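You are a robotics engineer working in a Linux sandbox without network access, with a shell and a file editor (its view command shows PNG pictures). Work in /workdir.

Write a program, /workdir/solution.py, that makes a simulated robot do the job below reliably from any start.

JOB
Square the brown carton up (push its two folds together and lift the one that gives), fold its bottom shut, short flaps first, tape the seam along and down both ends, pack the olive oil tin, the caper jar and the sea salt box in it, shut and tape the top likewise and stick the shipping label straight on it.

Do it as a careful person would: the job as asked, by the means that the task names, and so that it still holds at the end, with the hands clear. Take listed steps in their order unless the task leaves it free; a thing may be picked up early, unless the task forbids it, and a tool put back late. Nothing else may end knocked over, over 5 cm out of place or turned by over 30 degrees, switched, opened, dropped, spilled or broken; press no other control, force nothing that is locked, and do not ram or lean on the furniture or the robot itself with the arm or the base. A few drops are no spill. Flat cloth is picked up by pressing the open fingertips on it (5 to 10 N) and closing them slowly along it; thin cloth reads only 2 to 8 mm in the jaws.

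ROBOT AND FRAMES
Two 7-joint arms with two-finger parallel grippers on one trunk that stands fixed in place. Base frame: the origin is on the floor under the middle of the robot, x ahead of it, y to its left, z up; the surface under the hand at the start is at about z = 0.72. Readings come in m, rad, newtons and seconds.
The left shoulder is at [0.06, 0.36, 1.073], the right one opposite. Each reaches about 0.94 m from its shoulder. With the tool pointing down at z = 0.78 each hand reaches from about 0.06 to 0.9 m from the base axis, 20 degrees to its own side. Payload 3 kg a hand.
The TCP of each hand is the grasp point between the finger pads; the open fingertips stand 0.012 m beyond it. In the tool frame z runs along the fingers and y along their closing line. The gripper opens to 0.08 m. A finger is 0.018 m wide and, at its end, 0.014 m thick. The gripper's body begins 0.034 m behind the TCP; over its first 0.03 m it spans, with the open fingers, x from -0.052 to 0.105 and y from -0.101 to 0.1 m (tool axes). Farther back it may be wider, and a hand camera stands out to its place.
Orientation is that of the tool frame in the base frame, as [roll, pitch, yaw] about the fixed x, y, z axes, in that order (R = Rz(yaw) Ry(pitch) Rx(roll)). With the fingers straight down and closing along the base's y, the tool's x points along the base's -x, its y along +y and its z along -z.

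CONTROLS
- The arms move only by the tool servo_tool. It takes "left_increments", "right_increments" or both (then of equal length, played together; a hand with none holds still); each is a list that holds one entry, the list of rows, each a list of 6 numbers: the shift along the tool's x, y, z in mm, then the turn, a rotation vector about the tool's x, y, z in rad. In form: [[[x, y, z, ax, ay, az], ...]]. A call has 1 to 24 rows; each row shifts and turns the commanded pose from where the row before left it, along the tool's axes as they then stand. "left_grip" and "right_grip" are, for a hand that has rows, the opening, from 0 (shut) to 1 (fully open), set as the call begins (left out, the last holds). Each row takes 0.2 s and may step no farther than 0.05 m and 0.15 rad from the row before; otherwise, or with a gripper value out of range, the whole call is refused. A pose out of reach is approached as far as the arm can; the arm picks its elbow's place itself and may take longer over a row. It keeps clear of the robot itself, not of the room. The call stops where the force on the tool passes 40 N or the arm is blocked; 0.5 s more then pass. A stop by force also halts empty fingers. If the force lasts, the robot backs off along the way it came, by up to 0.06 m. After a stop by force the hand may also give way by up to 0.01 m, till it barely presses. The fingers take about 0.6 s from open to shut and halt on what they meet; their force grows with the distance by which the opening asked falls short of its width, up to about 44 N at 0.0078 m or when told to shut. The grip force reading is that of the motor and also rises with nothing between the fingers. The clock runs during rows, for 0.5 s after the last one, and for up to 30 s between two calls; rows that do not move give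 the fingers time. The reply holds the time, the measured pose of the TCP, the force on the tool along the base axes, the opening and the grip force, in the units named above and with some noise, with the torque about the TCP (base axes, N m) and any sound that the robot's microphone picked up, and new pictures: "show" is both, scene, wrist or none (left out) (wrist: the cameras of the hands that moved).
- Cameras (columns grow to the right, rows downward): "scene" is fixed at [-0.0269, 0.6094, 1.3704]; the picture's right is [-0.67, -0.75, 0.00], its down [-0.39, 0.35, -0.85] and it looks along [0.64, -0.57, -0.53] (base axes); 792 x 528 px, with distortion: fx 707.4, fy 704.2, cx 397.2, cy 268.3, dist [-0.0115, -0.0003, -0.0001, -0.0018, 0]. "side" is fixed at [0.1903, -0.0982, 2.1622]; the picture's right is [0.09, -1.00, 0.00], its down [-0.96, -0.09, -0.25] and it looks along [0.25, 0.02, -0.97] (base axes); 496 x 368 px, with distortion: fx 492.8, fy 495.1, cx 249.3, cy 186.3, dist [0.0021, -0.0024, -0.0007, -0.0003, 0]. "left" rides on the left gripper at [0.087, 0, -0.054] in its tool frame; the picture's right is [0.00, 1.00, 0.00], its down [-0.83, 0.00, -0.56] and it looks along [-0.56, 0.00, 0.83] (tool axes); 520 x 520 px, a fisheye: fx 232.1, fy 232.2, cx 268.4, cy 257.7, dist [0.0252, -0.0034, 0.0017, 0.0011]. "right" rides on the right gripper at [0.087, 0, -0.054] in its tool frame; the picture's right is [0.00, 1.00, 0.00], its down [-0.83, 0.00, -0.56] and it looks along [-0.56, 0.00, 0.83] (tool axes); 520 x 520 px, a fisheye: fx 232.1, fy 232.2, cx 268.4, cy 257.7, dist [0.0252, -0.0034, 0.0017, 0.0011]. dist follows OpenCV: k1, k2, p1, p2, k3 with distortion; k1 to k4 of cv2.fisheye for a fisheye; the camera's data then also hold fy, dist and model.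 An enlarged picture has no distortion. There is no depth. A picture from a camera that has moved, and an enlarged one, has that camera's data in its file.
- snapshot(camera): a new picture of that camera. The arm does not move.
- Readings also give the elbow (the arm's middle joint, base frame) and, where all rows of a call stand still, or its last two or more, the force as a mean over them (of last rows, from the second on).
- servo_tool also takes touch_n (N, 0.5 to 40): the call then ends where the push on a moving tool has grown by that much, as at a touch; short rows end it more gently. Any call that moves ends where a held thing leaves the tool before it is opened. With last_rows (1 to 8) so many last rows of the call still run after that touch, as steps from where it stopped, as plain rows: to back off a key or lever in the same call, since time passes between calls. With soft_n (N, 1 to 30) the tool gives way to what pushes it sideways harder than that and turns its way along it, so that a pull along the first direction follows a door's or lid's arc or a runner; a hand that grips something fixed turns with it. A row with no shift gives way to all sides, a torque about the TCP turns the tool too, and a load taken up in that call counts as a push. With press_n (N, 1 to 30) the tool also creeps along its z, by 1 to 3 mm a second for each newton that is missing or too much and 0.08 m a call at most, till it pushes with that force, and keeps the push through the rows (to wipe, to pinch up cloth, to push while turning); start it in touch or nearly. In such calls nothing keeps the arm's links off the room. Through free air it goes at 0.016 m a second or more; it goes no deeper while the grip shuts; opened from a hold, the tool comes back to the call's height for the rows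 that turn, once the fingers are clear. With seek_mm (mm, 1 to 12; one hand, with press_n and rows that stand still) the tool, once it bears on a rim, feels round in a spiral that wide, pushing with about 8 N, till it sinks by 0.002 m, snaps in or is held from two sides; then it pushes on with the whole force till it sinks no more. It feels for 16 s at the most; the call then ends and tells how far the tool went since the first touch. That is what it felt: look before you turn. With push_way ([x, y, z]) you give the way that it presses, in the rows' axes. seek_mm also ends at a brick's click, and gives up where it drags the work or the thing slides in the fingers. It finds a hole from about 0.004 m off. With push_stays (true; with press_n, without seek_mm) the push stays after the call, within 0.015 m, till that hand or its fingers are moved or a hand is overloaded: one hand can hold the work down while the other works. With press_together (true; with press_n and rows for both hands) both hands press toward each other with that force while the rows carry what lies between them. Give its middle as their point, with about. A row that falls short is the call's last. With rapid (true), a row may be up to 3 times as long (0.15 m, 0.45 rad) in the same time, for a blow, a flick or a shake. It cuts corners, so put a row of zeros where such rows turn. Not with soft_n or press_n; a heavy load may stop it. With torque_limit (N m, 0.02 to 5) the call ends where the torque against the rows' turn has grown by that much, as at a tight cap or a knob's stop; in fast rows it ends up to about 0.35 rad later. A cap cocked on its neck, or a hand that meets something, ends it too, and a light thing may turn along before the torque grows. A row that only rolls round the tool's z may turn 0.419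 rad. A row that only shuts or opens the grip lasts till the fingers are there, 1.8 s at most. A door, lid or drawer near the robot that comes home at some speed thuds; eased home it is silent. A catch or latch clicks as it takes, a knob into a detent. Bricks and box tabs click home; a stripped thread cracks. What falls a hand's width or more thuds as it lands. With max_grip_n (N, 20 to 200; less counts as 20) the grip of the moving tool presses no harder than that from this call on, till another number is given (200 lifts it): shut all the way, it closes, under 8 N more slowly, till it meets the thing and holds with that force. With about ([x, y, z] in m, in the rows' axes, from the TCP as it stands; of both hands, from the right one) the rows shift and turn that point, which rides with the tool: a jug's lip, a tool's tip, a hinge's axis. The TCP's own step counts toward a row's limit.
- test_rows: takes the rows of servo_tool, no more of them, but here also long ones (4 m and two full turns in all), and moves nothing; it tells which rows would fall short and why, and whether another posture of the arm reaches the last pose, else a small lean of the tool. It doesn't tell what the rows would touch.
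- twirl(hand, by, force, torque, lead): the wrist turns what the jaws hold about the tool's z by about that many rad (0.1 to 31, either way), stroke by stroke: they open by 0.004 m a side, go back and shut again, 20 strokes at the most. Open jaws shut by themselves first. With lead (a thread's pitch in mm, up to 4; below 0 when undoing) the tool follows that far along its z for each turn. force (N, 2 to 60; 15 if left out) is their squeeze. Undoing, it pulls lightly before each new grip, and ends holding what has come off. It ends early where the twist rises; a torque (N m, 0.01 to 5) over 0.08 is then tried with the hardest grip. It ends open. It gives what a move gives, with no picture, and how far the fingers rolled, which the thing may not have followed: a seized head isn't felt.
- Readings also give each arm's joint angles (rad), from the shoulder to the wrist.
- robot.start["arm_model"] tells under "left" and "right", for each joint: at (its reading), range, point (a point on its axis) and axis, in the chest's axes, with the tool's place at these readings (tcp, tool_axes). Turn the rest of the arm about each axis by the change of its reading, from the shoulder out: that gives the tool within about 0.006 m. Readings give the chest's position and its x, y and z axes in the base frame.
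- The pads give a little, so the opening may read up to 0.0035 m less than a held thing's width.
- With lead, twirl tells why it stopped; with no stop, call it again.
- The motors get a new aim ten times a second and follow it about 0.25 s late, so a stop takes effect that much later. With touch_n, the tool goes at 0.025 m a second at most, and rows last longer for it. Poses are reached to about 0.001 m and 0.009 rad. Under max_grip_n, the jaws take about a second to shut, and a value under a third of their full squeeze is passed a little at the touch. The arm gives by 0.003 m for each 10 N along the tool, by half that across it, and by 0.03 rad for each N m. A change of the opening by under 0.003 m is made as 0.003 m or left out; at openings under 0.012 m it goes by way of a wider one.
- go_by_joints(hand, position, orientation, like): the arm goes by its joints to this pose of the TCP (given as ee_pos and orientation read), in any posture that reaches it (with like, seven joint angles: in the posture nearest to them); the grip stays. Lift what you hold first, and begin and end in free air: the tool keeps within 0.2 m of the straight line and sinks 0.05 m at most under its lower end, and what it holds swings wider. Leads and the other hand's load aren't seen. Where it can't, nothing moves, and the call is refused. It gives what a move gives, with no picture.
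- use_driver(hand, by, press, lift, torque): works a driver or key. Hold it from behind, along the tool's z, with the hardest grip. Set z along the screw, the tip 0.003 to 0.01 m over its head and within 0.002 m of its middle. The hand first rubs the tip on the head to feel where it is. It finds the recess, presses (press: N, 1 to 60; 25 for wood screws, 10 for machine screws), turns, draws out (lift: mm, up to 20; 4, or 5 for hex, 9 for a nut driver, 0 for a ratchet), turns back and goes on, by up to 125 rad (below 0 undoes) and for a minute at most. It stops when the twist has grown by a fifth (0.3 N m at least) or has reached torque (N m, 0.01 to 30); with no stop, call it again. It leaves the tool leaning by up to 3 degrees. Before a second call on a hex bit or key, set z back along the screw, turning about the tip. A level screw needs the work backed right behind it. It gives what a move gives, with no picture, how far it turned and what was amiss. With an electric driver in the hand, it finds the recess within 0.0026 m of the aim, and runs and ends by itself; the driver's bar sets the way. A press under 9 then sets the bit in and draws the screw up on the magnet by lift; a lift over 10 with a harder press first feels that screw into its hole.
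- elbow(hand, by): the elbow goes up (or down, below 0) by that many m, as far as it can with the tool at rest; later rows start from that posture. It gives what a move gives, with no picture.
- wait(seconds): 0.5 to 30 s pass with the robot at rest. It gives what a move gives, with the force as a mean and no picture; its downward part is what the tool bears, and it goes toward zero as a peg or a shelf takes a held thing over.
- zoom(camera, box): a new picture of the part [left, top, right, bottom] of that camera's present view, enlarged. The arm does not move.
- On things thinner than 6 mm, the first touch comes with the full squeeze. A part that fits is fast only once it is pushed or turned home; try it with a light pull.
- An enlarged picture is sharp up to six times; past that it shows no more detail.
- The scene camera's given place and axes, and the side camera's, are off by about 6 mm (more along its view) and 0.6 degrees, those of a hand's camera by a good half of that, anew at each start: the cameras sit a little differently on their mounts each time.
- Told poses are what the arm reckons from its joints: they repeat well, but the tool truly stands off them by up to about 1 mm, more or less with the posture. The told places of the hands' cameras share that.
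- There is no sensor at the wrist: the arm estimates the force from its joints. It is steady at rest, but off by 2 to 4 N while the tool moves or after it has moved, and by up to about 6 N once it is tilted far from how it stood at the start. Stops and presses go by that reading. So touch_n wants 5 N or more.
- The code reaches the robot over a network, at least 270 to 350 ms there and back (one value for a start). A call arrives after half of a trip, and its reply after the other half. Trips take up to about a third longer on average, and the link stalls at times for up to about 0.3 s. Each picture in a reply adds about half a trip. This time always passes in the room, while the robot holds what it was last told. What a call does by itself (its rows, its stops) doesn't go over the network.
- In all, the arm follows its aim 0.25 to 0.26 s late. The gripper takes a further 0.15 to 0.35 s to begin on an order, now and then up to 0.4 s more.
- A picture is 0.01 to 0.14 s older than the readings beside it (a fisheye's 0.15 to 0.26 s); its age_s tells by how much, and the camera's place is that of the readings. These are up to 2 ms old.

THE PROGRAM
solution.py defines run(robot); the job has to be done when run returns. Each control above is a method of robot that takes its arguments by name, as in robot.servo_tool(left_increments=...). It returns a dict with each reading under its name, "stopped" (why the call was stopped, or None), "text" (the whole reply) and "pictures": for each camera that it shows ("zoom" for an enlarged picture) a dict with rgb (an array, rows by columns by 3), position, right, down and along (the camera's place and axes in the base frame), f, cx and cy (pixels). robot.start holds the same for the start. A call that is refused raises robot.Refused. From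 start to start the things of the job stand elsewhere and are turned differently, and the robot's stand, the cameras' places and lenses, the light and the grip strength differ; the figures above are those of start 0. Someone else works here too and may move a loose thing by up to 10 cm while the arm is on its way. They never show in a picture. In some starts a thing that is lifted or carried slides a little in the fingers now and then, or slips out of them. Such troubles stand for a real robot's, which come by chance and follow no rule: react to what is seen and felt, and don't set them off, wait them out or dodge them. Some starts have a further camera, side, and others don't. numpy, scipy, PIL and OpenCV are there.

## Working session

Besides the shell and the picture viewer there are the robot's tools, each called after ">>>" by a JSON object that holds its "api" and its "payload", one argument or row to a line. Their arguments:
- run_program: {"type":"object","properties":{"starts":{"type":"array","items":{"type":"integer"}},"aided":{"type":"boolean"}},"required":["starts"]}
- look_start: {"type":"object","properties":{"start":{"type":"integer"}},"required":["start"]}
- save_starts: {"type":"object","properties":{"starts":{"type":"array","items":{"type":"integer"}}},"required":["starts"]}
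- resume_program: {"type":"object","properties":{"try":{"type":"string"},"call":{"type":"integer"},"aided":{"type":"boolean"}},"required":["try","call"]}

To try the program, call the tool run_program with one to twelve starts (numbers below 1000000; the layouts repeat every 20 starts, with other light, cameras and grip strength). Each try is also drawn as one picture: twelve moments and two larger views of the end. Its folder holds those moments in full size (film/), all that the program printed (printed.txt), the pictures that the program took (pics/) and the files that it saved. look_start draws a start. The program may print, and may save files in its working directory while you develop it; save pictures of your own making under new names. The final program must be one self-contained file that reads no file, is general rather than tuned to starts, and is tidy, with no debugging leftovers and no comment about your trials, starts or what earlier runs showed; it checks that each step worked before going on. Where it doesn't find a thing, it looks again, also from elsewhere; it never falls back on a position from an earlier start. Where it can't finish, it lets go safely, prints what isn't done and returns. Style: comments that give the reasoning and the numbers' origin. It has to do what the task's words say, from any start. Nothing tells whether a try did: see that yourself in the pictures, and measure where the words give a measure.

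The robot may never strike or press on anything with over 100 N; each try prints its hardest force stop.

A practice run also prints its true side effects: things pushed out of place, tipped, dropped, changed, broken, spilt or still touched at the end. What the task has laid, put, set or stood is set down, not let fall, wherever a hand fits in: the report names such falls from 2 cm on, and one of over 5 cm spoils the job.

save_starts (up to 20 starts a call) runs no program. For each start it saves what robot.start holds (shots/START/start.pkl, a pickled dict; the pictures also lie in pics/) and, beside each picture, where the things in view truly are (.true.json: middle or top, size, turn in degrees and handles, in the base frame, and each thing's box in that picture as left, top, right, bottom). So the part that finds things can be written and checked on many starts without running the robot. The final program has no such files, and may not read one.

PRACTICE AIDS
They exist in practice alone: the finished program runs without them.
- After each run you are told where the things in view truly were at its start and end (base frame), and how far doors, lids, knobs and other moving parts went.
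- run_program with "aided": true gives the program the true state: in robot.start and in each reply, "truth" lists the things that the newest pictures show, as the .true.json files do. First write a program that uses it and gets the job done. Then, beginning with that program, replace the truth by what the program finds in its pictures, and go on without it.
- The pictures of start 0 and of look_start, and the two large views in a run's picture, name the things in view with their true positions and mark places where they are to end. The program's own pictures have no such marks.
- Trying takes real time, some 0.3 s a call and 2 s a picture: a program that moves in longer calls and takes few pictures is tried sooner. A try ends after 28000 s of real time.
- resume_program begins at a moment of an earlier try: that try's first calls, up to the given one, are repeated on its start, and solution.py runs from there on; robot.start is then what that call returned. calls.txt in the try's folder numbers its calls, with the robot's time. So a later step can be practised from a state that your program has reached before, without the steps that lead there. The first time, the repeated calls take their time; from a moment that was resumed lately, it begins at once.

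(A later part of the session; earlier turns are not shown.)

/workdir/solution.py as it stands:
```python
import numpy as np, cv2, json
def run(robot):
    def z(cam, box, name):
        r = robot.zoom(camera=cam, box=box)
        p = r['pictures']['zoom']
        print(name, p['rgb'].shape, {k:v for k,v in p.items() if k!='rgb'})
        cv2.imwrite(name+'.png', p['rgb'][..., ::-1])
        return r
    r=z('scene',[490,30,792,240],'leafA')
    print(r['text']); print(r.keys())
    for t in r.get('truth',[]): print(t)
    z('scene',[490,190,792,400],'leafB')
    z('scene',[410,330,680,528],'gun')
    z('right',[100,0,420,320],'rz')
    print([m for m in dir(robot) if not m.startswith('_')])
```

>>> {"api": "run_program", "payload": {
  "starts": [2],
  "aided": true
}}

```text
start 2: the program ran to its end; ended at 2 s after 4 calls; force stops 0; side effects: none; picture: runs/002_start2/film.png
truly, at the start (base frame, m): brown carton middle [0.532, -0.028, 0.722], turned -72.0 degrees; olive oil tin middle [0.485, 0.247, 0.74], turned 9.0 degrees; brown carton inside top [0.49, -0.042, 0.793], turned -72.0 degrees; caper jar middle [0.587, 0.157, 0.753], turned -26.0 degrees; sea salt box middle [0.831, 0.198, 0.74], turned 160.0 degrees; shipping label middle [0.747, 0.074, 0.795], turned -87.0 degrees; brown carton back wall middle [0.575, -0.161, 0.731], turned to 178.0 degrees (shut 90.0, open 0.0); brown carton back top flap middle [0.657, -0.135, 0.731], turned to 0.0 degrees (shut 90.0, open 0.0); brown carton right wall middle [0.586, -0.195, 0.724], turned to 2.0 degrees (shut 90.0, open 0.0); brown carton right top flap middle [0.664, -0.17, 0.724], turned to -0.0 degrees (shut 90.0, open 0.0); brown carton back bottom flap middle [0.493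, -0.188, 0.731], turned to 0.0 degrees (shut 90.0, open 0.0); brown carton right bottom flap middle [0.507, -0.22, 0.724], turned to -0.0 degrees (shut 90.0, open 0.0); brown carton front top flap middle [0.614, -0.002, 0.722], turned to 0.0 degrees (shut 90.0, open 0.0); brown carton left wall middle [0.521, 0.005, 0.728], turned to 2.0 degrees (shut 90.0, open 0.0); brown carton left top flap middle [0.6, 0.031, 0.728], turned to 0.0 degrees (shut 90.0, open 0.0); brown carton front bottom flap middle [0.45, -0.054, 0.722], turned to 0.0 degrees (shut 90.0, open 0.0)
truly, at the end (base frame, m): brown carton middle [0.532, -0.028, 0.722], turned -72.0 degrees; olive oil tin middle [0.485, 0.247, 0.74], turned 9.0 degrees; brown carton inside top [0.49, -0.042, 0.793], turned -72.0 degrees; caper jar middle [0.587, 0.157, 0.753], turned -26.0 degrees; sea salt box middle [0.831, 0.198, 0.74], turned 160.0 degrees; shipping label middle [0.747, 0.074, 0.795], turned -87.0 degrees; brown carton back wall middle [0.575, -0.161, 0.731], turned to 178.0 degrees (shut 90.0, open 0.0); brown carton back top flap middle [0.657, -0.135, 0.731], turned to 0.0 degrees (shut 90.0, open 0.0); brown carton right wall middle [0.586, -0.195, 0.724], turned to 2.0 degrees (shut 90.0, open 0.0); brown carton right top flap middle [0.664, -0.17, 0.724], turned to -0.0 degrees (shut 90.0, open 0.0); brown carton back bottom flap middle [0.493, -0.188, 0.731], turned to 0.0 degrees (shut 90.0, open 0.0); brown carton right bottom flap middle [0.507, -0.22, 0.724], turned to -0.0 degrees (shut 90.0, open 0.0); brown carton front top flap middle [0.614, -0.002, 0.722], turned to 0.0 degrees (shut 90.0, open 0.0); brown carton left wall middle [0.521, 0.005, 0.728], turned to 2.0 degrees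 (shut 90.0, open 0.0); brown carton left top flap middle [0.6, 0.031, 0.728], turned to 0.0 degrees (shut 90.0, open 0.0); brown carton front bottom flap middle [0.45, -0.054, 0.722], turned to 0.0 degrees (shut 90.0, open 0.0)
truly, parts that move: brown carton back wall turns from 90 (shut) to 0 (open) degrees: 178 at the start, 178 to 178 on the way, 178 at the end; brown carton back top flap turns from 90 (shut) to 0 (open) degrees: 0 at the start, 0 to 0 on the way, 0 at the end; brown carton right wall turns from 90 (shut) to 0 (open) degrees: 2 at the start, 2 to 2 on the way, 2 at the end; brown carton right top flap turns from 90 (shut) to 0 (open) degrees: -0 at the start, -0 to -0 on the way, -0 at the end; brown carton back bottom flap turns from 90 (shut) to 0 (open) degrees: 0 at the start, 0 to 0 on the way, 0 at the end; brown carton right bottom flap turns from 90 (shut) to 0 (open) degrees: -0 at the start, -0 to -0 on the way, -0 at the end; brown carton front top flap turns from 90 (shut) to 0 (open) degrees: 0 at the start, 0 to 0 on the way, 0 at the end; brown carton left wall turns from 90 (shut) to 0 (open) degrees: 2 at the start, 2 to 2 on the way, 2 at the end
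ht wall', 'centre': [0.586, -0.195, 0.724], 'moves': 'turns', 'axis': [-0.95, -0.31, 0.0], 'pivot': [0.564, -0.128, 0.723], 'now': 2.0, 'shut_open': [90.0, 0.0]}
{'name': 'brown carton right top flap', 'centre': [0.664, -0.17, 0.724], 'handles': [[0.69, -0.161, 0.724]], 'moves': 'turns', 'axis': [0.31, -0.95, 0.03], 'pivot': [0.63, -0.18, 0.724], 'now': -0.0, 'shut_open': [90.0, 0.0]}
{'name': 'brown carton back bottom flap', 'centre': [0.493, -0.188, 0.731], 'handles': [[0.477, -0.228, 0.731]], 'moves': 'turns', 'axis': [0.31, -0.95, 0.0], 'pivot': [0.527, -0.177, 0.731], 'now': 0.0, 'shut_open': [90.0, 0.0]}
{'name': 'brown carton right bottom flap', 'centre': [0.507, -0.22, 0.724], 'handles': [[0.474, -0.207, 0.723]], 'moves': 'turns', 'axis': [-0.31, 0.95, -0.03], 'pivot': [0.541, -0.209, 0.724], 'now': -0.0, 'shut_open': [90.0, 0.0]}
{'name': 'brown carton front top flap', 'centre': [0.614, -0.002, 0.722], 'handles': [[0.64, 0.007, 0.722]], 'moves': 'turns', 'axis': [0.31, -0.95, 0.0], 'pivot': [0.58, -0.013, 0.722], 'now': 0.0, 'shut_open': [90.0, 0.0]}
{'name': 'brown carton left wall', 'centre': [0.521, 0.005, 0.728], 'moves': 'turns', 'axis': [-0.95, -0.31, 0.0], 'pivot': [0.543, -0.061, 0.729], 'now': 2.0, 'shut_open': [90.0, 0.0]}
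{'name': 'brown carton left top flap', 'centre': [0.6, 0.031, 0.728], 'handles': [[0.626, 0.039, 0.728]], 'moves': 'turns', 'axis': [-0.31, 0.95, -0.03], 'pivot': [0.566, 0.02, 0.728], 'now': 0.0, 'shut_open': [90.0, 0.0]}
{'name': 'brown carton front bottom flap', 'centre': [0.45, -0.054, 0.722], 'handles': [[0.414, -0.03, 0.722]], 'moves': 'turns', 'axis': [-0.31, 0.95, 0.0], 'pivot': [0.484, -0.044, 0.722], 'now': 0.0, 'shut_open': [90.0, 0.0]}
leafB (524, 792, 3) {'position': array([ 0.2876, -0.6805,  1.5087]), 'right': array([ 0.8629, -0.5055,  0.    ]), 'down': array([-0.3725, -0.6359, -0.6759]), 'along': array([ 0.3416,  0.5832, -0.737 ]), 'f': 1745.4, 'cx': -209.4, 'cy': 195.2, 'age_s': 0.078}
gun (524, 792, 3) {'position': array([ 0.2876, -0.6805,  1.5087]), 'right': array([ 0.8629, -0.5055,  0.    ]), 'down': array([-0.3725, -0.6359, -0.6759]), 'along': array([ 0.3416,  0.5832, -0.737 ]), 'f': 1850.7, 'cx': 6.8, 'cy': -162.3, 'age_s': 0.087}
rz (520, 520, 3) {'position': array([ 0.5215, -0.1484,  1.0447]), 'right': array([0.0045, 1.    , 0.0013]), 'down': array([ 0.8271, -0.0045,  0.5621]), 'along': array([ 0.5621, -0.0014, -0.8271]), 'f': 121.3, 'cx': 259.8, 'cy': 259.8, 'age_s': 0.207}
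['Refused', 'start']
```

```bash
cd /workdir; ls -R runs/002_start2 | head -50; cat runs/002_start2/calls.txt; ls; head -c 1500 runs/002_start2/printed.txt
```

```text
runs/002_start2:
calls.txt
film
film.png
gun.png
leafA.png
leafB.png
pics
printed.txt
rz.png
solution.py

runs/002_start2/film:
00_0s.png
01_0s.png
02_0s.png
03_0s.png
04_0s.png
05_0s.png
06_2s.png
07_2s.png
08_2s.png
09_2s.png
10_2s.png
11_2s.png

runs/002_start2/pics:
000_left.json
000_left.png
000_right.json
000_right.png
000_scene.json
000_scene.png
000_side.json
000_side.png
001_zoom.json
001_zoom.png
002_zoom.json
002_zoom.png
003_zoom.json
003_zoom.png
004_zoom.json
004_zoom.png
1 0.2 s zoom
2 0.8 s zoom
3 1.3 s zoom
4 1.9 s zoom
dev
pics
runs
shots
solution.py
start0
leafA (524, 792, 3) {'position': array([ 0.2876, -0.6805,  1.5087]), 'right': array([ 0.8629, -0.5055,  0.    ]), 'down': array([-0.3725, -0.6359, -0.6759]), 'along': array([ 0.3416,  0.5832, -0.737 ]), 'f': 1742.7, 'cx': -208.9, 'cy': 593.7, 'age_s': 0.083}
2.46 times; it has an f, cx and cy of its own
dict_keys(['stopped', 'text', '2.46 times; it has an f, cx and cy of its own', 'truth', 'pictures'])
{'name': 'brown carton', 'centre': [0.532, -0.028, 0.722], 'size': [0.21, 0.101, 0.004], 'yaw': -72.0, 'tilt': 0, 'foot_top_z': [0.72, 0.723]}
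{'name': 'olive oil tin', 'centre': [0.485, 0.247, 0.74], 'size': [0.133, 0.054, 0.04], 'yaw': 9.0, 'tilt': 0, 'foot_top_z': [0.72, 0.76]}
{'name': 'brown carton inside', 'top': [0.49, -0.042, 0.793], 'size': [0.198, 0.128], 'yaw': -72.0}
{'name': 'caper jar', 'centre': [0.587, 0.157, 0.753], 'size': [0.052, 0.052, 0.065], 'yaw': -26.0, 'tilt': 0, 'foot_top_z': [0.72, 0.785]}
{'name': 'sea salt box', 'centre': [0.831, 0.198, 0.74], 'size': [0.08, 0.054, 0.04], 'yaw': 160.0, 'tilt': 0, 'foot_top_z': [0.72, 0.76]}
{'name': 'shipping label', 'centre': [0.747, 0.074, 0.795], 'size': [0.076, 0.114, 0.0], 'yaw': -87.0, 'tilt': 0, 'foot_top_z': [0.794, 0.796]}
{'name': 'brown carton back wall', 'centre': [0.575, -0.161, 0.731], 'moves': 'turns', 'axis': [-0.95, -0.31, 0.0], 'pivot': [0.607, -0.261, 0.729], 'now': 178.0, 'shut_open': [90.0, 0.0]}
{'name': 'brown carton back top flap', 'centre': [0.657, -0.135, 0.731], 'handles': [[0.683, -0.127,
```

View /workdir/runs/002_start2/leafA.png

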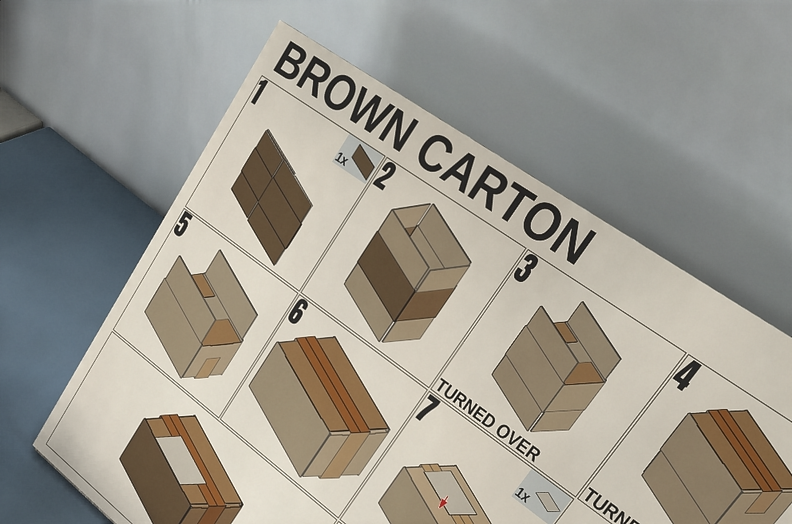

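View /workdir/runs/002_start2/leafB.png

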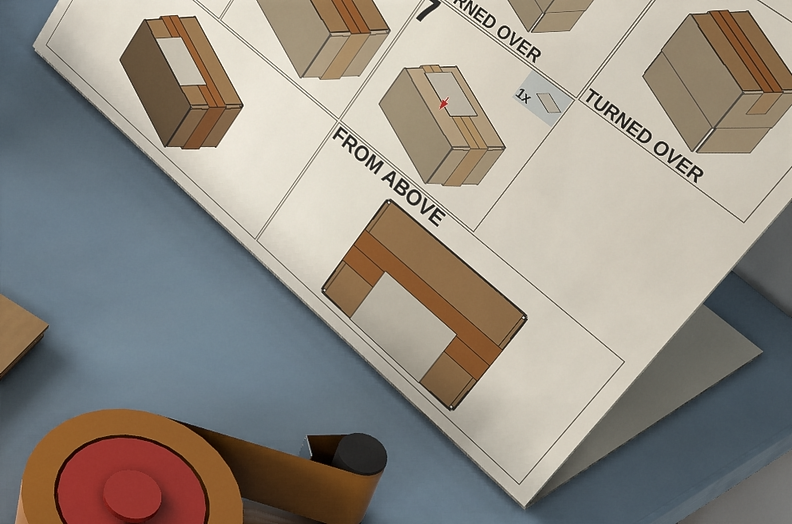

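View /workdir/runs/002_start2/gun.png

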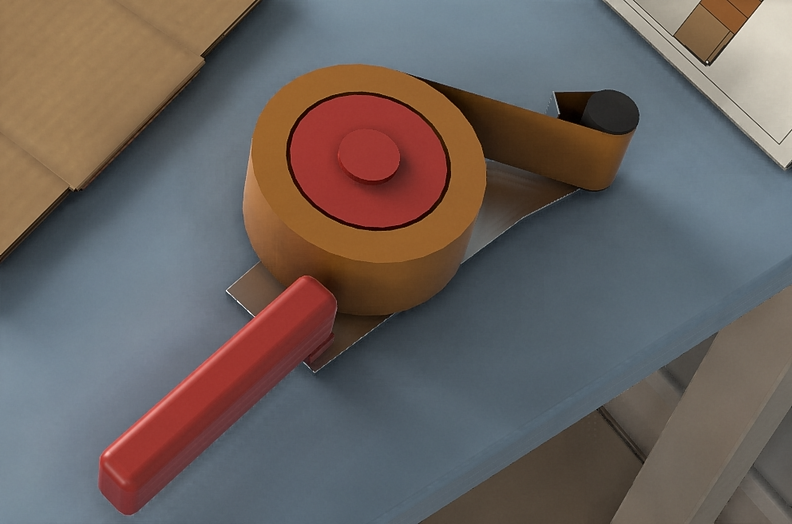

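```bash
cd /workdir; cat > dev/lib0.py <<'E'
import numpy as np, cv2, json, math
from scipy.spatial.transform import Rotation as Rot
np.set_printoptions(precision=4, suppress=True, linewidth=150)
def A(*a): return np.array(a, float)
def unit(v): v=np.asarray(v,float); return v/np.linalg.norm(v)
def rot(axis, deg): return Rot.from_rotvec(unit(axis)*np.radians(deg)).as_matrix()
X,Y,Z=np.eye(3)
def frame(z, x):
    z=unit(z); x=unit(np.asarray(x,float)-z*np.dot(x,z)); return np.c_[x,np.cross(z,x),z]
DOWN=frame(-Z,-X)
def down(yaw): return rot(Z,yaw)@DOWN
class Bot:
    def __init__(s, robot):
        s.r=robot; s.last={}; s.truth={}; s.cmd={}; s.n=0
        s.take(robot.start)
        if 'left_ee_pos' not in s.last: s.take(robot.wait(seconds=0.5))
        for h in ('left','right'): s.cmd[h]=s.pose(h)
    def take(s, r):
        s.last.update({k:v for k,v in r.items() if k not in('pictures',)})
        for t in r.get('truth',[]) or []: s.truth[t['name']]=t
        return r
    def pose(s,h): return np.array(s.last[h+'_ee_pos']), Rot.from_euler('xyz',s.last[h+'_orientation']).as_matrix()
    def force(s,h): return np.array(s.last[h+'_contact_force'])
    def q(s,h): return np.array(s.last[h+'_joint angles'])
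    def rows(s,h,poses):
        p,R=s.cmd[h]; out=[]
        for p2,R2 in poses:
            out.append([*(R.T@(p2-p)*1000), *Rot.from_matrix(R.T@R2).as_rotvec()]); p,R=p2,R2
        return [[float(v) for v in r] for r in out]
    def move(s, left=None, right=None, step=0.045, turn=0.14, gl=None, gr=None, hold=0, tag='', **kw):
        ways={h:(w if isinstance(w,list) else [w]) for h,w in (('left',left),('right',right)) if w is not None}
        n=max(len(w) for w in ways.values())
        ways={h:w+[w[-1]]*(n-len(w)) for h,w in ways.items()}
        cur={h:s.cmd[h] for h in ways}; P={h:[] for h in ways}
        for i in range(n):
            k=1; seg={}
            for h in ways:
                p,R=ways[h][i]; p=np.asarray(p,float); p0,R0=cur[h]
                if R is None: R=R0
                rv=Rot.from_matrix(R0.T@R).as_rotvec(); seg[h]=(p0,R0,p,rv); cur[h]=(p,R)
                k=max(k,math.ceil(np.linalg.norm(p-p0)/step-1e-6),math.ceil(np.linalg.norm(rv)/turn-1e-6))
            for h,(p0,R0,p,rv) in seg.items():
                P[h]+=[(p0+(p-p0)*j/k,R0@Rot.from_rotvec(rv*j/k).as_matrix()) for j in range(1,k+1)]
        for h in P: P[h]+=[P[h][-1]]*hold
        N=len(next(iter(P.values()))); show=kw.pop('show',None)
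        for a in range(0,N,24):
            args=dict(kw)
            for h in P: args[h+'_increments']=[s.rows(h,P[h][a:a+24])]
            if gl is not None: args['left_grip']=gl/0.08
            if gr is not None: args['right_grip']=gr/0.08
            if show and a+24>=N: args['show']=show
            r=s.take(s.r.servo_tool(**args))
            for h in P: s.cmd[h]=P[h][a:a+24][-1]
            if r['stopped'] or 'press_n' in kw or 'soft_n' in kw:
                print('  STOP',r['stopped'])
                for h in P: s.cmd[h]=s.pose(h)
                if r['stopped']: break
        s.say(tag,list(P),r)
        return r
    def say(s,tag,hs,r=None):
        for h in hs:
            p,R=s.pose(h); e=(p-s.cmd[h][0])*1000; ea=np.degrees(Rot.from_matrix(R@s.cmd[h][1].T).as_rotvec())
            print(f"{s.last['clock']:.1f} {tag} {h[0]} p{np.round(p,3)} e{np.round(e,1)} a{np.round(ea,1)} F{s.force(h)} o{s.last[h+'_opening']:.4f}")
        if r is not None:
            ex=[l for l in r['text'].split('\n') if not l.startswith(('clock','left_','right_','chest'))]
            if ex: print('   ',ex)
    def grip(s,h,w,**kw):
        return s.move(**{h:s.cmd[h], 'g'+h[0]:w},**kw)
    def zoom(s,cam,box,name=None):
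        p=s.take(s.r.zoom(camera=cam,box=[int(b) for b in box]))['pictures']['zoom']
        if name: save(p,name)
        return p
    def snap(s,cam,name=None):
        p=s.take(s.r.snapshot(camera=cam))['pictures'][cam]
        if name: save(p,name)
        return p
def save(p,name):
    cv2.imwrite(name+'.png',p['rgb'][...,::-1])
    json.dump({k:(np.asarray(v).tolist()) for k,v in p.items() if k!='rgb'},open(name+'.json','w'))
def load(name):
    p=json.load(open(name+'.json')); p['rgb']=cv2.imread(name+'.png')[...,::-1].copy(); return p
def project(c,P):
    P=np.asarray(P,float); v=(P-np.array(c['position']))@np.array([c['right'],c['down'],c['along']]).T
    x,y,z=v[...,0],v[...,1],v[...,2]; m=c.get('model')
    if m=='fisheye':
        r=np.hypot(x,y)+1e-12; t=np.arctan2(r,z); k=c['dist']; d=t*(1+k[0]*t**2+k[1]*t**4+k[2]*t**6+k[3]*t**8); x,y=x/r*d,y/r*d
    else:
        x,y=x/z,y/z
        if m=='radial':
            k1,k2,p1,p2,k3=c['dist']; r2=x*x+y*y; g=1+k1*r2+k2*r2**2+k3*r2**3
            x,y=x*g+2*p1*x*y+p2*(r2+2*x*x), y*g+p1*(r2+2*y*y)+2*p2*x*y
    return np.stack([c['f']*x+c['cx'],c.get('fy',c['f'])*y+c['cy']],-1)
def rays(c,uv):
    uv=np.asarray(uv,float); x=(uv[...,0]-c['cx'])/c['f']; y=(uv[...,1]-c['cy'])/c.get('fy',c['f'])
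    if c.get('model')=='fisheye':
        d=np.hypot(x,y)+1e-12; t=d.copy(); k=c['dist']
        for _ in range(8): t=d/(1+k[0]*t**2+k[1]*t**4+k[2]*t**6+k[3]*t**8)
        v=np.stack([x/d*np.sin(t),y/d*np.sin(t),np.cos(t)],-1)
    else: v=np.stack([x,y,np.ones_like(x)],-1)
    v=v@np.array([c['right'],c['down'],c['along']]); return v/np.linalg.norm(v,axis=-1,keepdims=True)
def onz(c,uv,z):
    v=rays(c,uv); o=np.array(c['position']); return o+v*((z-o[2])/v[...,2])[...,None]
CAM=A(0.087,0,-0.054); CAMA=A(-0.562,0,0.827)
def campose(pos, along, xhint):
    """tool pose that puts the hand camera at pos looking along; xhint ~ tool x"""
    C=frame(along,xhint); R=C@frame(CAMA,X).T
    return np.asarray(pos)-R@CAM, R
E
cat > dev/mk.sh <<'E'
#!/bin/bash
# usage: mk.sh file1 file2 ... -> solution.py
cd /workdir/dev; cat "$@" > ../solution.py
E
chmod +x dev/mk.sh
cat > dev/e1.py <<'E'
def run(robot):
    b=Bot(robot)
    for c in ('side','right','left'): b.snap(c)
    print(b.truth.keys())
    g=A(0.56,-0.37,0.749)
    if 'red tape gun' in b.truth: g=np.array(b.truth['red tape gun']['centre']); print(b.truth['red tape gun'])
    b.move(right=campose(g+A(0,0,0.26),-Z,-X),tag='overgun')
    b.snap('right','g1'); b.zoom('right',[110,100,420,410],'g1z')
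    b.move(right=campose(g+A(0.10,0.03,0.16),-Z,-X),tag='overnose')
    b.zoom('right',[160,150,370,360],'g2z')
    t=g+A(0.11,0.03,0)
    b.move(right=campose(t+A(-0.06,0.13,0.12),A(0.06,-0.13,-0.12),A(-0.5,1,0)),tag='side')
    b.zoom('right',[160,150,370,360],'g3z')
    b.move(right=campose(g+A(-0.10,-0.13,0.15),A(0.06,0.13,-0.15),A(-0.5,-1,0)),tag='side2')
    b.zoom('right',[130,120,400,390],'g4z')
    l=np.array(b.truth['shipping label']['centre'])
    b.move(left=campose(l+A(-0.04,0,0.2),A(0.04,0,-0.2),-X),tag='label')
    b.zoom('left',[160,150,370,360],'l1z')
    b.move(left=campose(l+A(-0.18,0.08,0.10),A(0.18,-0.08,-0.11),A(-1,0.4,0)),tag='label')
    b.zoom('left',[160,150,370,360],'l2z')
    for k in b.truth:
        if 'carton ' not in k: print(b.truth[k])
E
dev/mk.sh lib0.py e1.py
```

```text
(no output)
```

>>> {"api": "run_program", "payload": {
  "starts": [0],
  "aided": true
}}

```text
start 0: the program ran to its end; ended at 22 s after 16 calls; force stops 0; side effects: none; picture: runs/003_start0/film.png
truly, at the start (base frame, m): brown carton middle [0.5, -0.024, 0.722], turned -61.0 degrees; olive oil tin middle [0.42, 0.186, 0.74], turned -87.0 degrees; brown carton inside top [0.461, -0.046, 0.793], turned -61.0 degrees; caper jar middle [0.762, 0.175, 0.753], turned -163.0 degrees; sea salt box middle [0.631, 0.162, 0.74], turned 100.0 degrees; shipping label middle [0.782, 0.058, 0.795], turned -89.0 degrees; blue lid middle [0.598, 0.365, 0.732], turned -90.0 degrees; green lid middle [0.513, 0.365, 0.732], turned -90.0 degrees; salt pot middle [0.598, 0.44, 0.743], turned -90.0 degrees; oil cruet middle [0.683, 0.44, 0.767], turned -90.0 degrees; oregano pot middle [0.513, 0.44, 0.743], turned -90.0 degrees; yellow stopper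 middle [0.683, 0.365, 0.733], turned -90.0 degrees; red tape gun middle [0.555, -0.354, 0.749], turned 11.0 degrees; black lid middle [0.428, 0.365, 0.732], turned -90.0 degrees; pepper pot middle [0.428, 0.44, 0.743], turned -90.0 degrees; brown carton back wall middle [0.568, -0.146, 0.731], turned to 178.0 degrees (shut 90.0, open 0.0)
truly, at the end (base frame, m): brown carton middle [0.5, -0.024, 0.722], turned -61.0 degrees; olive oil tin middle [0.42, 0.186, 0.74], turned -87.0 degrees; brown carton inside top [0.461, -0.046, 0.793], turned -61.0 degrees; caper jar middle [0.762, 0.175, 0.753], turned -163.0 degrees; sea salt box middle [0.631, 0.162, 0.74], turned 100.0 degrees; shipping label middle [0.782, 0.058, 0.795], turned -89.0 degrees; red tape gun middle [0.555, -0.354, 0.749], turned 11.0 degrees; brown carton left top flap middle [0.554, 0.047, 0.728], turned to 0.0 degrees (shut 90.0, open 0.0); brown carton right bottom flap middle [0.513, -0.217, 0.724], turned to -0.0 degrees (shut 90.0, open 0.0); label feeder middle [0.808, 0.058, 0.757], turned -89.0 degrees; brown carton front top flap middle [0.575, 0.018, 0.722], turned to 0.0 degrees (shut 90.0, open 0.0); brown carton back bottom flap middle [0.493, -0.189, 0.731], turned to 0.0 degrees (shut 90.0, open 0.0); yellow stopper middle [0.683, 0.365, 0.733], turned -90.0 degrees; blue lid middle [0.598, 0.365, 0.732], turned -90.0 degrees; brown carton left wall middle [0.482, 0.006, 0.728], turned to 2.0 degrees (shut 90.0, open 0.0); brown carton back wall middle [0.568, -0.146, 0.731], turned to 178.0 degrees (shut 90.0, open 0.0)
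truly, parts that move: brown carton back wall turns from 90 (shut) to 0 (open) degrees: 178 at the start, 178 to 178 on the way, 178 at the end; brown carton back bottom flap turns from 90 (shut) to 0 (open) degrees: 0 at the start, 0 to 0 on the way, 0 at the end; brown carton back top flap turns from 90 (shut) to 0 (open) degrees: 0 at the start, 0 to 0 on the way, 0 at the end; brown carton right bottom flap turns from 90 (shut) to 0 (open) degrees: -0 at the start, -0 to -0 on the way, -0 at the end; brown carton right wall turns from 90 (shut) to 0 (open) degrees: 2 at the start, 2 to 2 on the way, 2 at the end; brown carton front top flap turns from 90 (shut) to 0 (open) degrees: 0 at the start, 0 to 0 on the way, 0 at the end; brown carton left top flap turns from 90 (shut) to 0 (open) degrees: 0 at the start, 0 to 0 on the way, 0 at the end; brown carton right top flap turns from 90 (shut) to 0 (open) degrees: -0 at the start, -0 to -0 on the way, -0 at the end
f reach, approached as far as the arm can: row 8 (row 8: the arm is stretched; short by 0.034 m and 0.035 rad)', "left joints allow a turn about the tool's z of: [4.014, -1.745]"]
20.8 label l p[0.651 0.155 0.901] e[-45.   55.8  15.7] a[-0.1 -4.9 -0. ] F[-0.1 -1.4  1. ] o0.0800
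    ["left joints allow a turn about the tool's z of: [4.538, -3.142]"]
{'name': 'brown carton', 'centre': [0.5, -0.024, 0.722], 'size': [0.21, 0.101, 0.004], 'yaw': -61.0, 'tilt': 0, 'foot_top_z': [0.72, 0.723]}
{'name': 'olive oil tin', 'centre': [0.42, 0.186, 0.74], 'size': [0.133, 0.054, 0.04], 'yaw': -87.0, 'tilt': 0, 'foot_top_z': [0.72, 0.76]}
{'name': 'caper jar', 'centre': [0.762, 0.175, 0.753], 'size': [0.052, 0.052, 0.065], 'yaw': -163.0, 'tilt': 0, 'foot_top_z': [0.72, 0.785]}
{'name': 'sea salt box', 'centre': [0.631, 0.162, 0.74], 'size': [0.08, 0.054, 0.04], 'yaw': 100.0, 'tilt': 0, 'foot_top_z': [0.72, 0.76]}
{'name': 'shipping label', 'centre': [0.782, 0.058, 0.795], 'size': [0.076, 0.114, 0.0], 'yaw': -89.0, 'tilt': 0, 'foot_top_z': [0.794, 0.796]}
{'name': 'blue lid', 'centre': [0.598, 0.365, 0.732], 'size': [0.044, 0.044, 0.025], 'yaw': -90.0, 'tilt': 0, 'foot_top_z': [0.72, 0.745]}
{'name': 'green lid', 'centre': [0.513, 0.365, 0.732], 'size': [0.044, 0.044, 0.025], 'yaw': -90.0, 'tilt': 0, 'foot_top_z': [0.72, 0.745]}
{'name': 'salt pot', 'centre': [0.598, 0.44, 0.743], 'size': [0.044, 0.044, 0.046], 'yaw': -90.0, 'tilt': 0, 'foot_top_z': [0.72, 0.766]}
{'name': 'oil cruet', 'centre': [0.683, 0.44, 0.767], 'size': [0.044, 0.044, 0.095], 'yaw': -90.0, 'tilt': 0, 'foot_top_z': [0.72, 0.815]}
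{'name': 'oregano pot', 'centre': [0.513, 0.44, 0.743], 'size': [0.044, 0.044, 0.046], 'yaw': -90.0, 'tilt': 0, 'foot_top_z': [0.72, 0.766]}
{'name': 'yellow stopper', 'centre': [0.683, 0.365, 0.733], 'size': [0.023, 0.023, 0.026], 'yaw': -90.0, 'tilt': 0, 'foot_top_z': [0.72, 0.746]}
{'name': 'red tape gun', 'centre': [0.555, -0.354, 0.749], 'size': [0.307, 0.125, 0.058], 'yaw': 11.0, 'tilt': 0, 'foot_top_z': [0.72, 0.778], 'handles': [[0.466, -0.389, 0.749]]}
{'name': 'black lid', 'centre': [0.428, 0.365, 0.732], 'size': [0.044, 0.044, 0.025], 'yaw': -90.0, 'tilt': 0, 'foot_top_z': [0.72, 0.745]}
{'name': 'pepper pot', 'centre': [0.428, 0.44, 0.743], 'size': [0.044, 0.044, 0.046], 'yaw': -90.0, 'tilt': 0, 'foot_top_z': [0.72, 0.766]}
{'name': 'label feeder', 'centre': [0.808, 0.058, 0.757], 'size': [0.12, 0.118, 0.075], 'yaw': -89.0, 'tilt': 0, 'foot_top_z': [0.72, 0.795]}
```

```bash
cd /workdir/runs/003_start0; grep -v "^{" printed.txt; python3 -c "
import cv2,numpy as np
ims=[cv2.imread(n+'.png') for n in ['g1z','g2z','g3z','g4z','l1z','l2z']]
cv2.imwrite('/tmp/a.png',np.vstack([np.hstack(ims[:3]),np.hstack(ims[3:])]))"; cat g1z.json g2z.json
```

```text
dict_keys(['brown carton', 'olive oil tin', 'brown carton inside', 'caper jar', 'sea salt box', 'shipping label', 'blue lid', 'green lid', 'salt pot', 'oil cruet', 'oregano pot', 'yellow stopper', 'red tape gun', 'black lid', 'pepper pot', 'brown carton back wall'])
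3.5 overgun r p[ 0.597 -0.355  0.915] e[ 0.2 -0.6 -0.2] a[0.3 0.1 0.1] F[-1.9  0.8 -1.3] o0.0800
    ["right joints allow a turn about the tool's z of: [2.793, -4.363]"]
6.2 overnose r p[ 0.696 -0.324  0.816] e[-0.4  0.5  1.1] a[-0.1  0.   0.1] F[-2.   1.9  1.5] o0.0800
    ["right joints allow a turn about the tool's z of: [2.269, -4.014]"]
9.6 side r p[ 0.648 -0.282  0.841] e[-0.1  0.5  0.3] a[ 0.1 -0.1 -0.1] F[-1.5  0.4 -1.8] o0.0800
    ["right joints allow a turn about the tool's z of: [1.396, -5.585]"]
14.2 side2 r p[ 0.496 -0.398  0.861] e[-0.1  0.4  0.9] a[ 0.2 -0.1  0.1] F[-0.3 -0.3 -0.3] o0.0800
    ["right joints allow a turn about the tool's z of: [3.491, -3.142]"]
17.7 label l p[0.754 0.113 0.935] e[-47.   55.2  23.2] a[ 0.1 -4.6  0.2] F[ 1.8  1.5 -0.6] o0.0800
    ['left hand out of reach, approached as far as the arm can: row 8 (row 8: the arm is stretched; short by 0.034 m and 0.035 rad)', "left joints allow a turn about the tool's z of: [4.014, -1.745]"]
20.8 label l p[0.651 0.155 0.901] e[-45.   55.8  15.7] a[-0.1 -4.9 -0. ] F[-0.1 -1.4  1. ] o0.0800
    ["left joints allow a turn about the tool's z of: [4.538, -3.142]"]
{"position": [0.5551, -0.3544, 1.0093], "right": [-0.0011, 1.0, 0.0038], "down": [1.0, 0.0011, -0.0003], "along": [-0.0003, 0.0038, -1.0], "f": 274.4, "cx": 267.9, "cy": 266.3, "age_s": 0.192}{"position": [0.6544, -0.3235, 0.9088], "right": [-0.0019, 1.0, -0.002], "down": [1.0, 0.0019, 0.0008], "along": [0.0008, -0.002, -1.0], "f": 498.1, "cx": 269.4, "cy": 267.6, "age_s": 0.205}
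```

View /tmp/a.png

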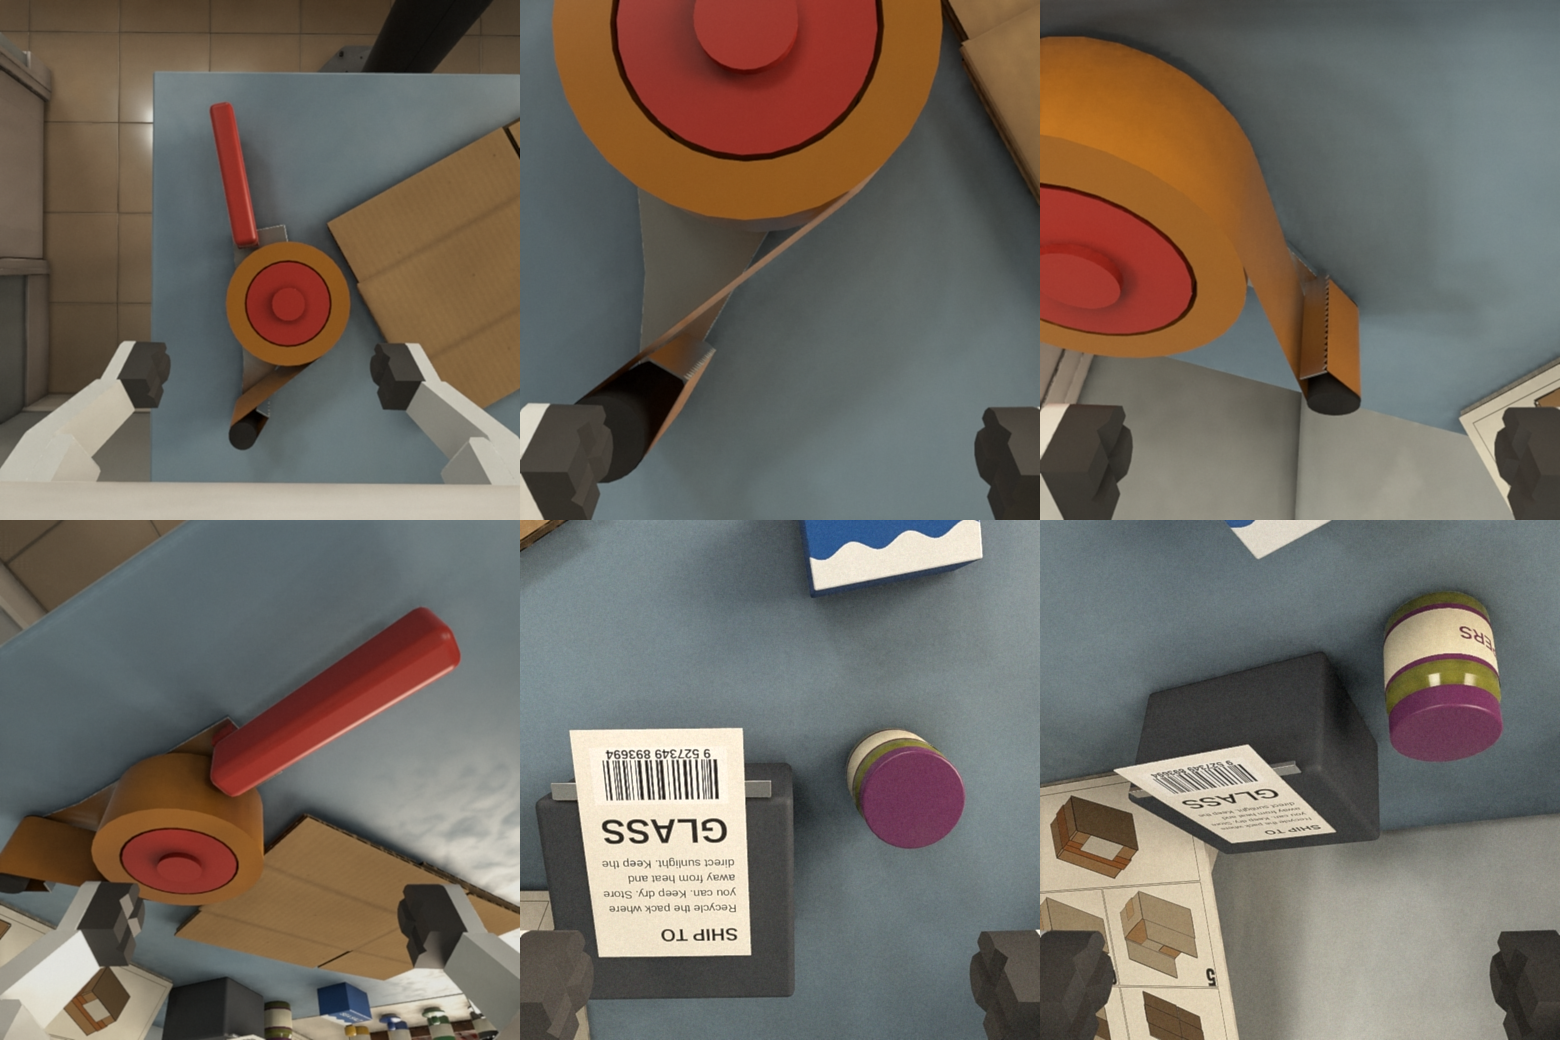

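```bash
cd /workdir; cat > dev/tab.py <<'E'
import json,pickle,numpy as np
def truth(i):
    T={}
    for c in ['scene','side','left','right']:
        try:
            for t in json.load(open(f'/workdir/shots/{i}/pics/000_{c}.true.json'))['things']: T[t['name']]=t
        except FileNotFoundError: pass
    return T
if __name__=='__main__':
  for i in range(20):
    T=truth(i); s=f'{i:2d} '
    for k,n in [('brown carton','C'),('red tape gun','G'),('shipping label','L'),('olive oil tin','T'),('caper jar','J'),('sea salt box','S'),('carton leaflet','F'),('black lid','B')]:
        t=T.get(k)
        s+= f"{n}({t['centre'][0]:.2f},{t['centre'][1]:+.2f},{t['yaw']:+4.0f}) " if t else n+'(      -        ) '
    print(s)
E
python3 dev/tab.py; python3 -c "
import sys; sys.path.insert(0,'dev')
from tab import *
from lib0 import *
out=[]
for i in range(20):
    s=pickle.load(open(f'shots/{i}/start.pkl','rb'))
    xs=np.arange(1.05,0.2,-0.0025); ys=np.arange(0.42,-0.72,-0.0025)
    P=np.stack([*np.meshgrid(xs,ys,indexing='ij'),np.full((len(xs),len(ys)),0.72)],-1)
    c=s['pictures']['side' if i!=10 else 'scene']; uv=project(c,P).astype('f4')
    im=cv2.remap(c['rgb'],uv[...,0],uv[...,1],cv2.INTER_LINEAR)[...,::-1].copy()
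    for x in np.arange(0.3,1.05,0.1): cv2.line(im,(0,int((1.05-x)/0.0025)),(12,int((1.05-x)/0.0025)),(0,255,255))
    cv2.line(im,(168,0),(168,340),(0,255,255)); cv2.line(im,(0,220),(456,220),(0,255,255))
    cv2.putText(im,str(i),(15,25),0,0.8,(0,0,255),2); out.append(im)
cv2.imwrite('/tmp/a.jpg',np.vstack([np.hstack(out[k:k+4]) for k in range(0,20,4)]))
"; pip list 2>/dev/null | head -40
```

```text
 0 C(0.50,-0.02, -61) G(0.56,-0.35, +11) L(0.78,+0.06, -89) T(0.42,+0.19, -87) J(0.76,+0.17,-163) S(0.63,+0.16,+100) F(      -        ) B(0.43,+0.36, -90) 
 1 C(0.52,-0.13,-102) G(      -        ) L(0.71,-0.04, -76) T(0.45,+0.08,-110) J(0.76,+0.09, +89) S(0.61,+0.11, -26) F(      -        ) B(0.43,+0.27, -90) 
 2 C(0.53,-0.03, -72) G(      -        ) L(0.75,+0.07, -87) T(0.48,+0.25,  +9) J(0.59,+0.16, -26) S(0.83,+0.20,+160) F(      -        ) B(      -        ) 
 3 C(0.48,-0.21, -63) G(      -        ) L(0.73,-0.12, -98) T(0.47,+0.11, +25) J(0.48,-0.02,+133) S(0.79,+0.01, -42) F(      -        ) B(      -        ) 
 4 C(0.55,-0.03, -95) G(      -        ) L(0.70,+0.08, -69) T(0.42,+0.14,-178) J(0.36,+0.24,+135) S(0.58,+0.16, -43) F(      -        ) B(0.38,+0.36, -90) 
 5 C(0.52,-0.12, -90) G(      -        ) L(0.74,-0.04, -90) T(0.42,+0.16, -38) J(0.60,+0.14, -19) S(0.76,+0.09, -99) F(      -        ) B(0.43,+0.27, -90) 
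 6 C(0.48,-0.04, -91) G(0.54,-0.37,  +9) L(0.72,-0.04,-111) T(0.47,+0.21,-140) J(0.59,+0.12,+103) S(0.72,+0.19,+168) F(      -        ) B(0.43,+0.36, -90) 
 7 C(0.42,-0.16, -95) G(0.49,-0.52,  +9) L(0.71,-0.05,-113) T(0.40,+0.05,-157) J(0.59,-0.02,-117) S(0.64,+0.08,-107) F(      -        ) B(      -        ) 
 8 C(0.48,-0.05, -98) G(      -        ) L(0.66,-0.01,-108) T(0.33,+0.14,-129) J(0.47,+0.14, -36) S(0.61,+0.12, +12) F(      -        ) B(      -        ) 
 9 C(0.47,-0.23, -90) G(0.50,-0.58, +10) L(0.69,-0.14, -90) T(0.47,+0.07, -24) J(0.40,-0.06,+127) S(0.66,+0.04, +92) F(      -        ) B(      -        ) 
10 C(0.37,-0.02, -97) G(      -        ) L(0.61,-0.01, -85) T(0.32,+0.20, -58) J(0.52,+0.25, +34) S(0.53,+0.13,+140) F(      -        ) B(      -        ) 
11 C(0.54,-0.20, -81) G(0.55,-0.51,  +8) L(0.71,-0.05,-101) T(0.41,+0.06, +41) J(0.68,+0.09, -97) S(0.56,+0.04,-124) F(      -        ) B(      -        ) 
12 C(0.41,-0.11,-105) G(      -        ) L(0.61,+0.02, -97) T(0.45,+0.10,  -6) J(0.64,+0.13,-163) S(0.41,+0.23, +17) F(      -        ) B(      -        ) 
13 C(0.47,-0.09, -77) G(0.59,-0.42, +11) L(0.70,-0.04, -78) T(0.43,+0.14, +78) J(0.62,+0.17,-176) S(0.52,+0.12, -82) F(      -        ) B(      -        ) 
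14 C(0.48,-0.12, -90) G(0.48,-0.46, +11) L(0.67,-0.01, -77) T(0.39,+0.14, -69) J(0.31,-0.00,+151) S(0.62,+0.13, +62) F(0.76,-0.35, -91) B(      -        ) 
15 C(0.55,-0.06,-105) G(      -        ) L(0.75,-0.16, -70) T(0.54,+0.18,-160) J(0.68,+0.10,+161) S(0.84,+0.06,-172) F(      -        ) B(0.48,+0.27, -90) 
16 C(0.45,-0.23, -87) G(      -        ) L(0.67,-0.08,-110) T(0.40,-0.02, -57) J(0.52,-0.05, -48) S(0.55,+0.04, +94) F(      -        ) B(0.38,+0.17, -90) 
17 C(0.49,-0.20,-123) G(0.48,-0.51, +10) L(0.74,-0.06, -85) T(0.38,+0.04,-125) J(0.54,-0.01, +19) S(0.65,+0.04,-102) F(      -        ) B(      -        ) 
18 C(0.42,-0.12, -92) G(      -        ) L(0.65,-0.03, -95) T(0.37,+0.08, +61) J(0.51,+0.09, +38) S(0.62,+0.09,-162) F(0.79,-0.33, -91) B(      -        ) 
19 C(0.55,-0.13, -88) G(0.59,-0.46,  +8) L(0.76,-0.11,-107) T(0.51,+0.08,-105) J(0.62,+0.12,-128) S(0.77,+0.12,+164) F(      -        ) B(      -        ) 
```

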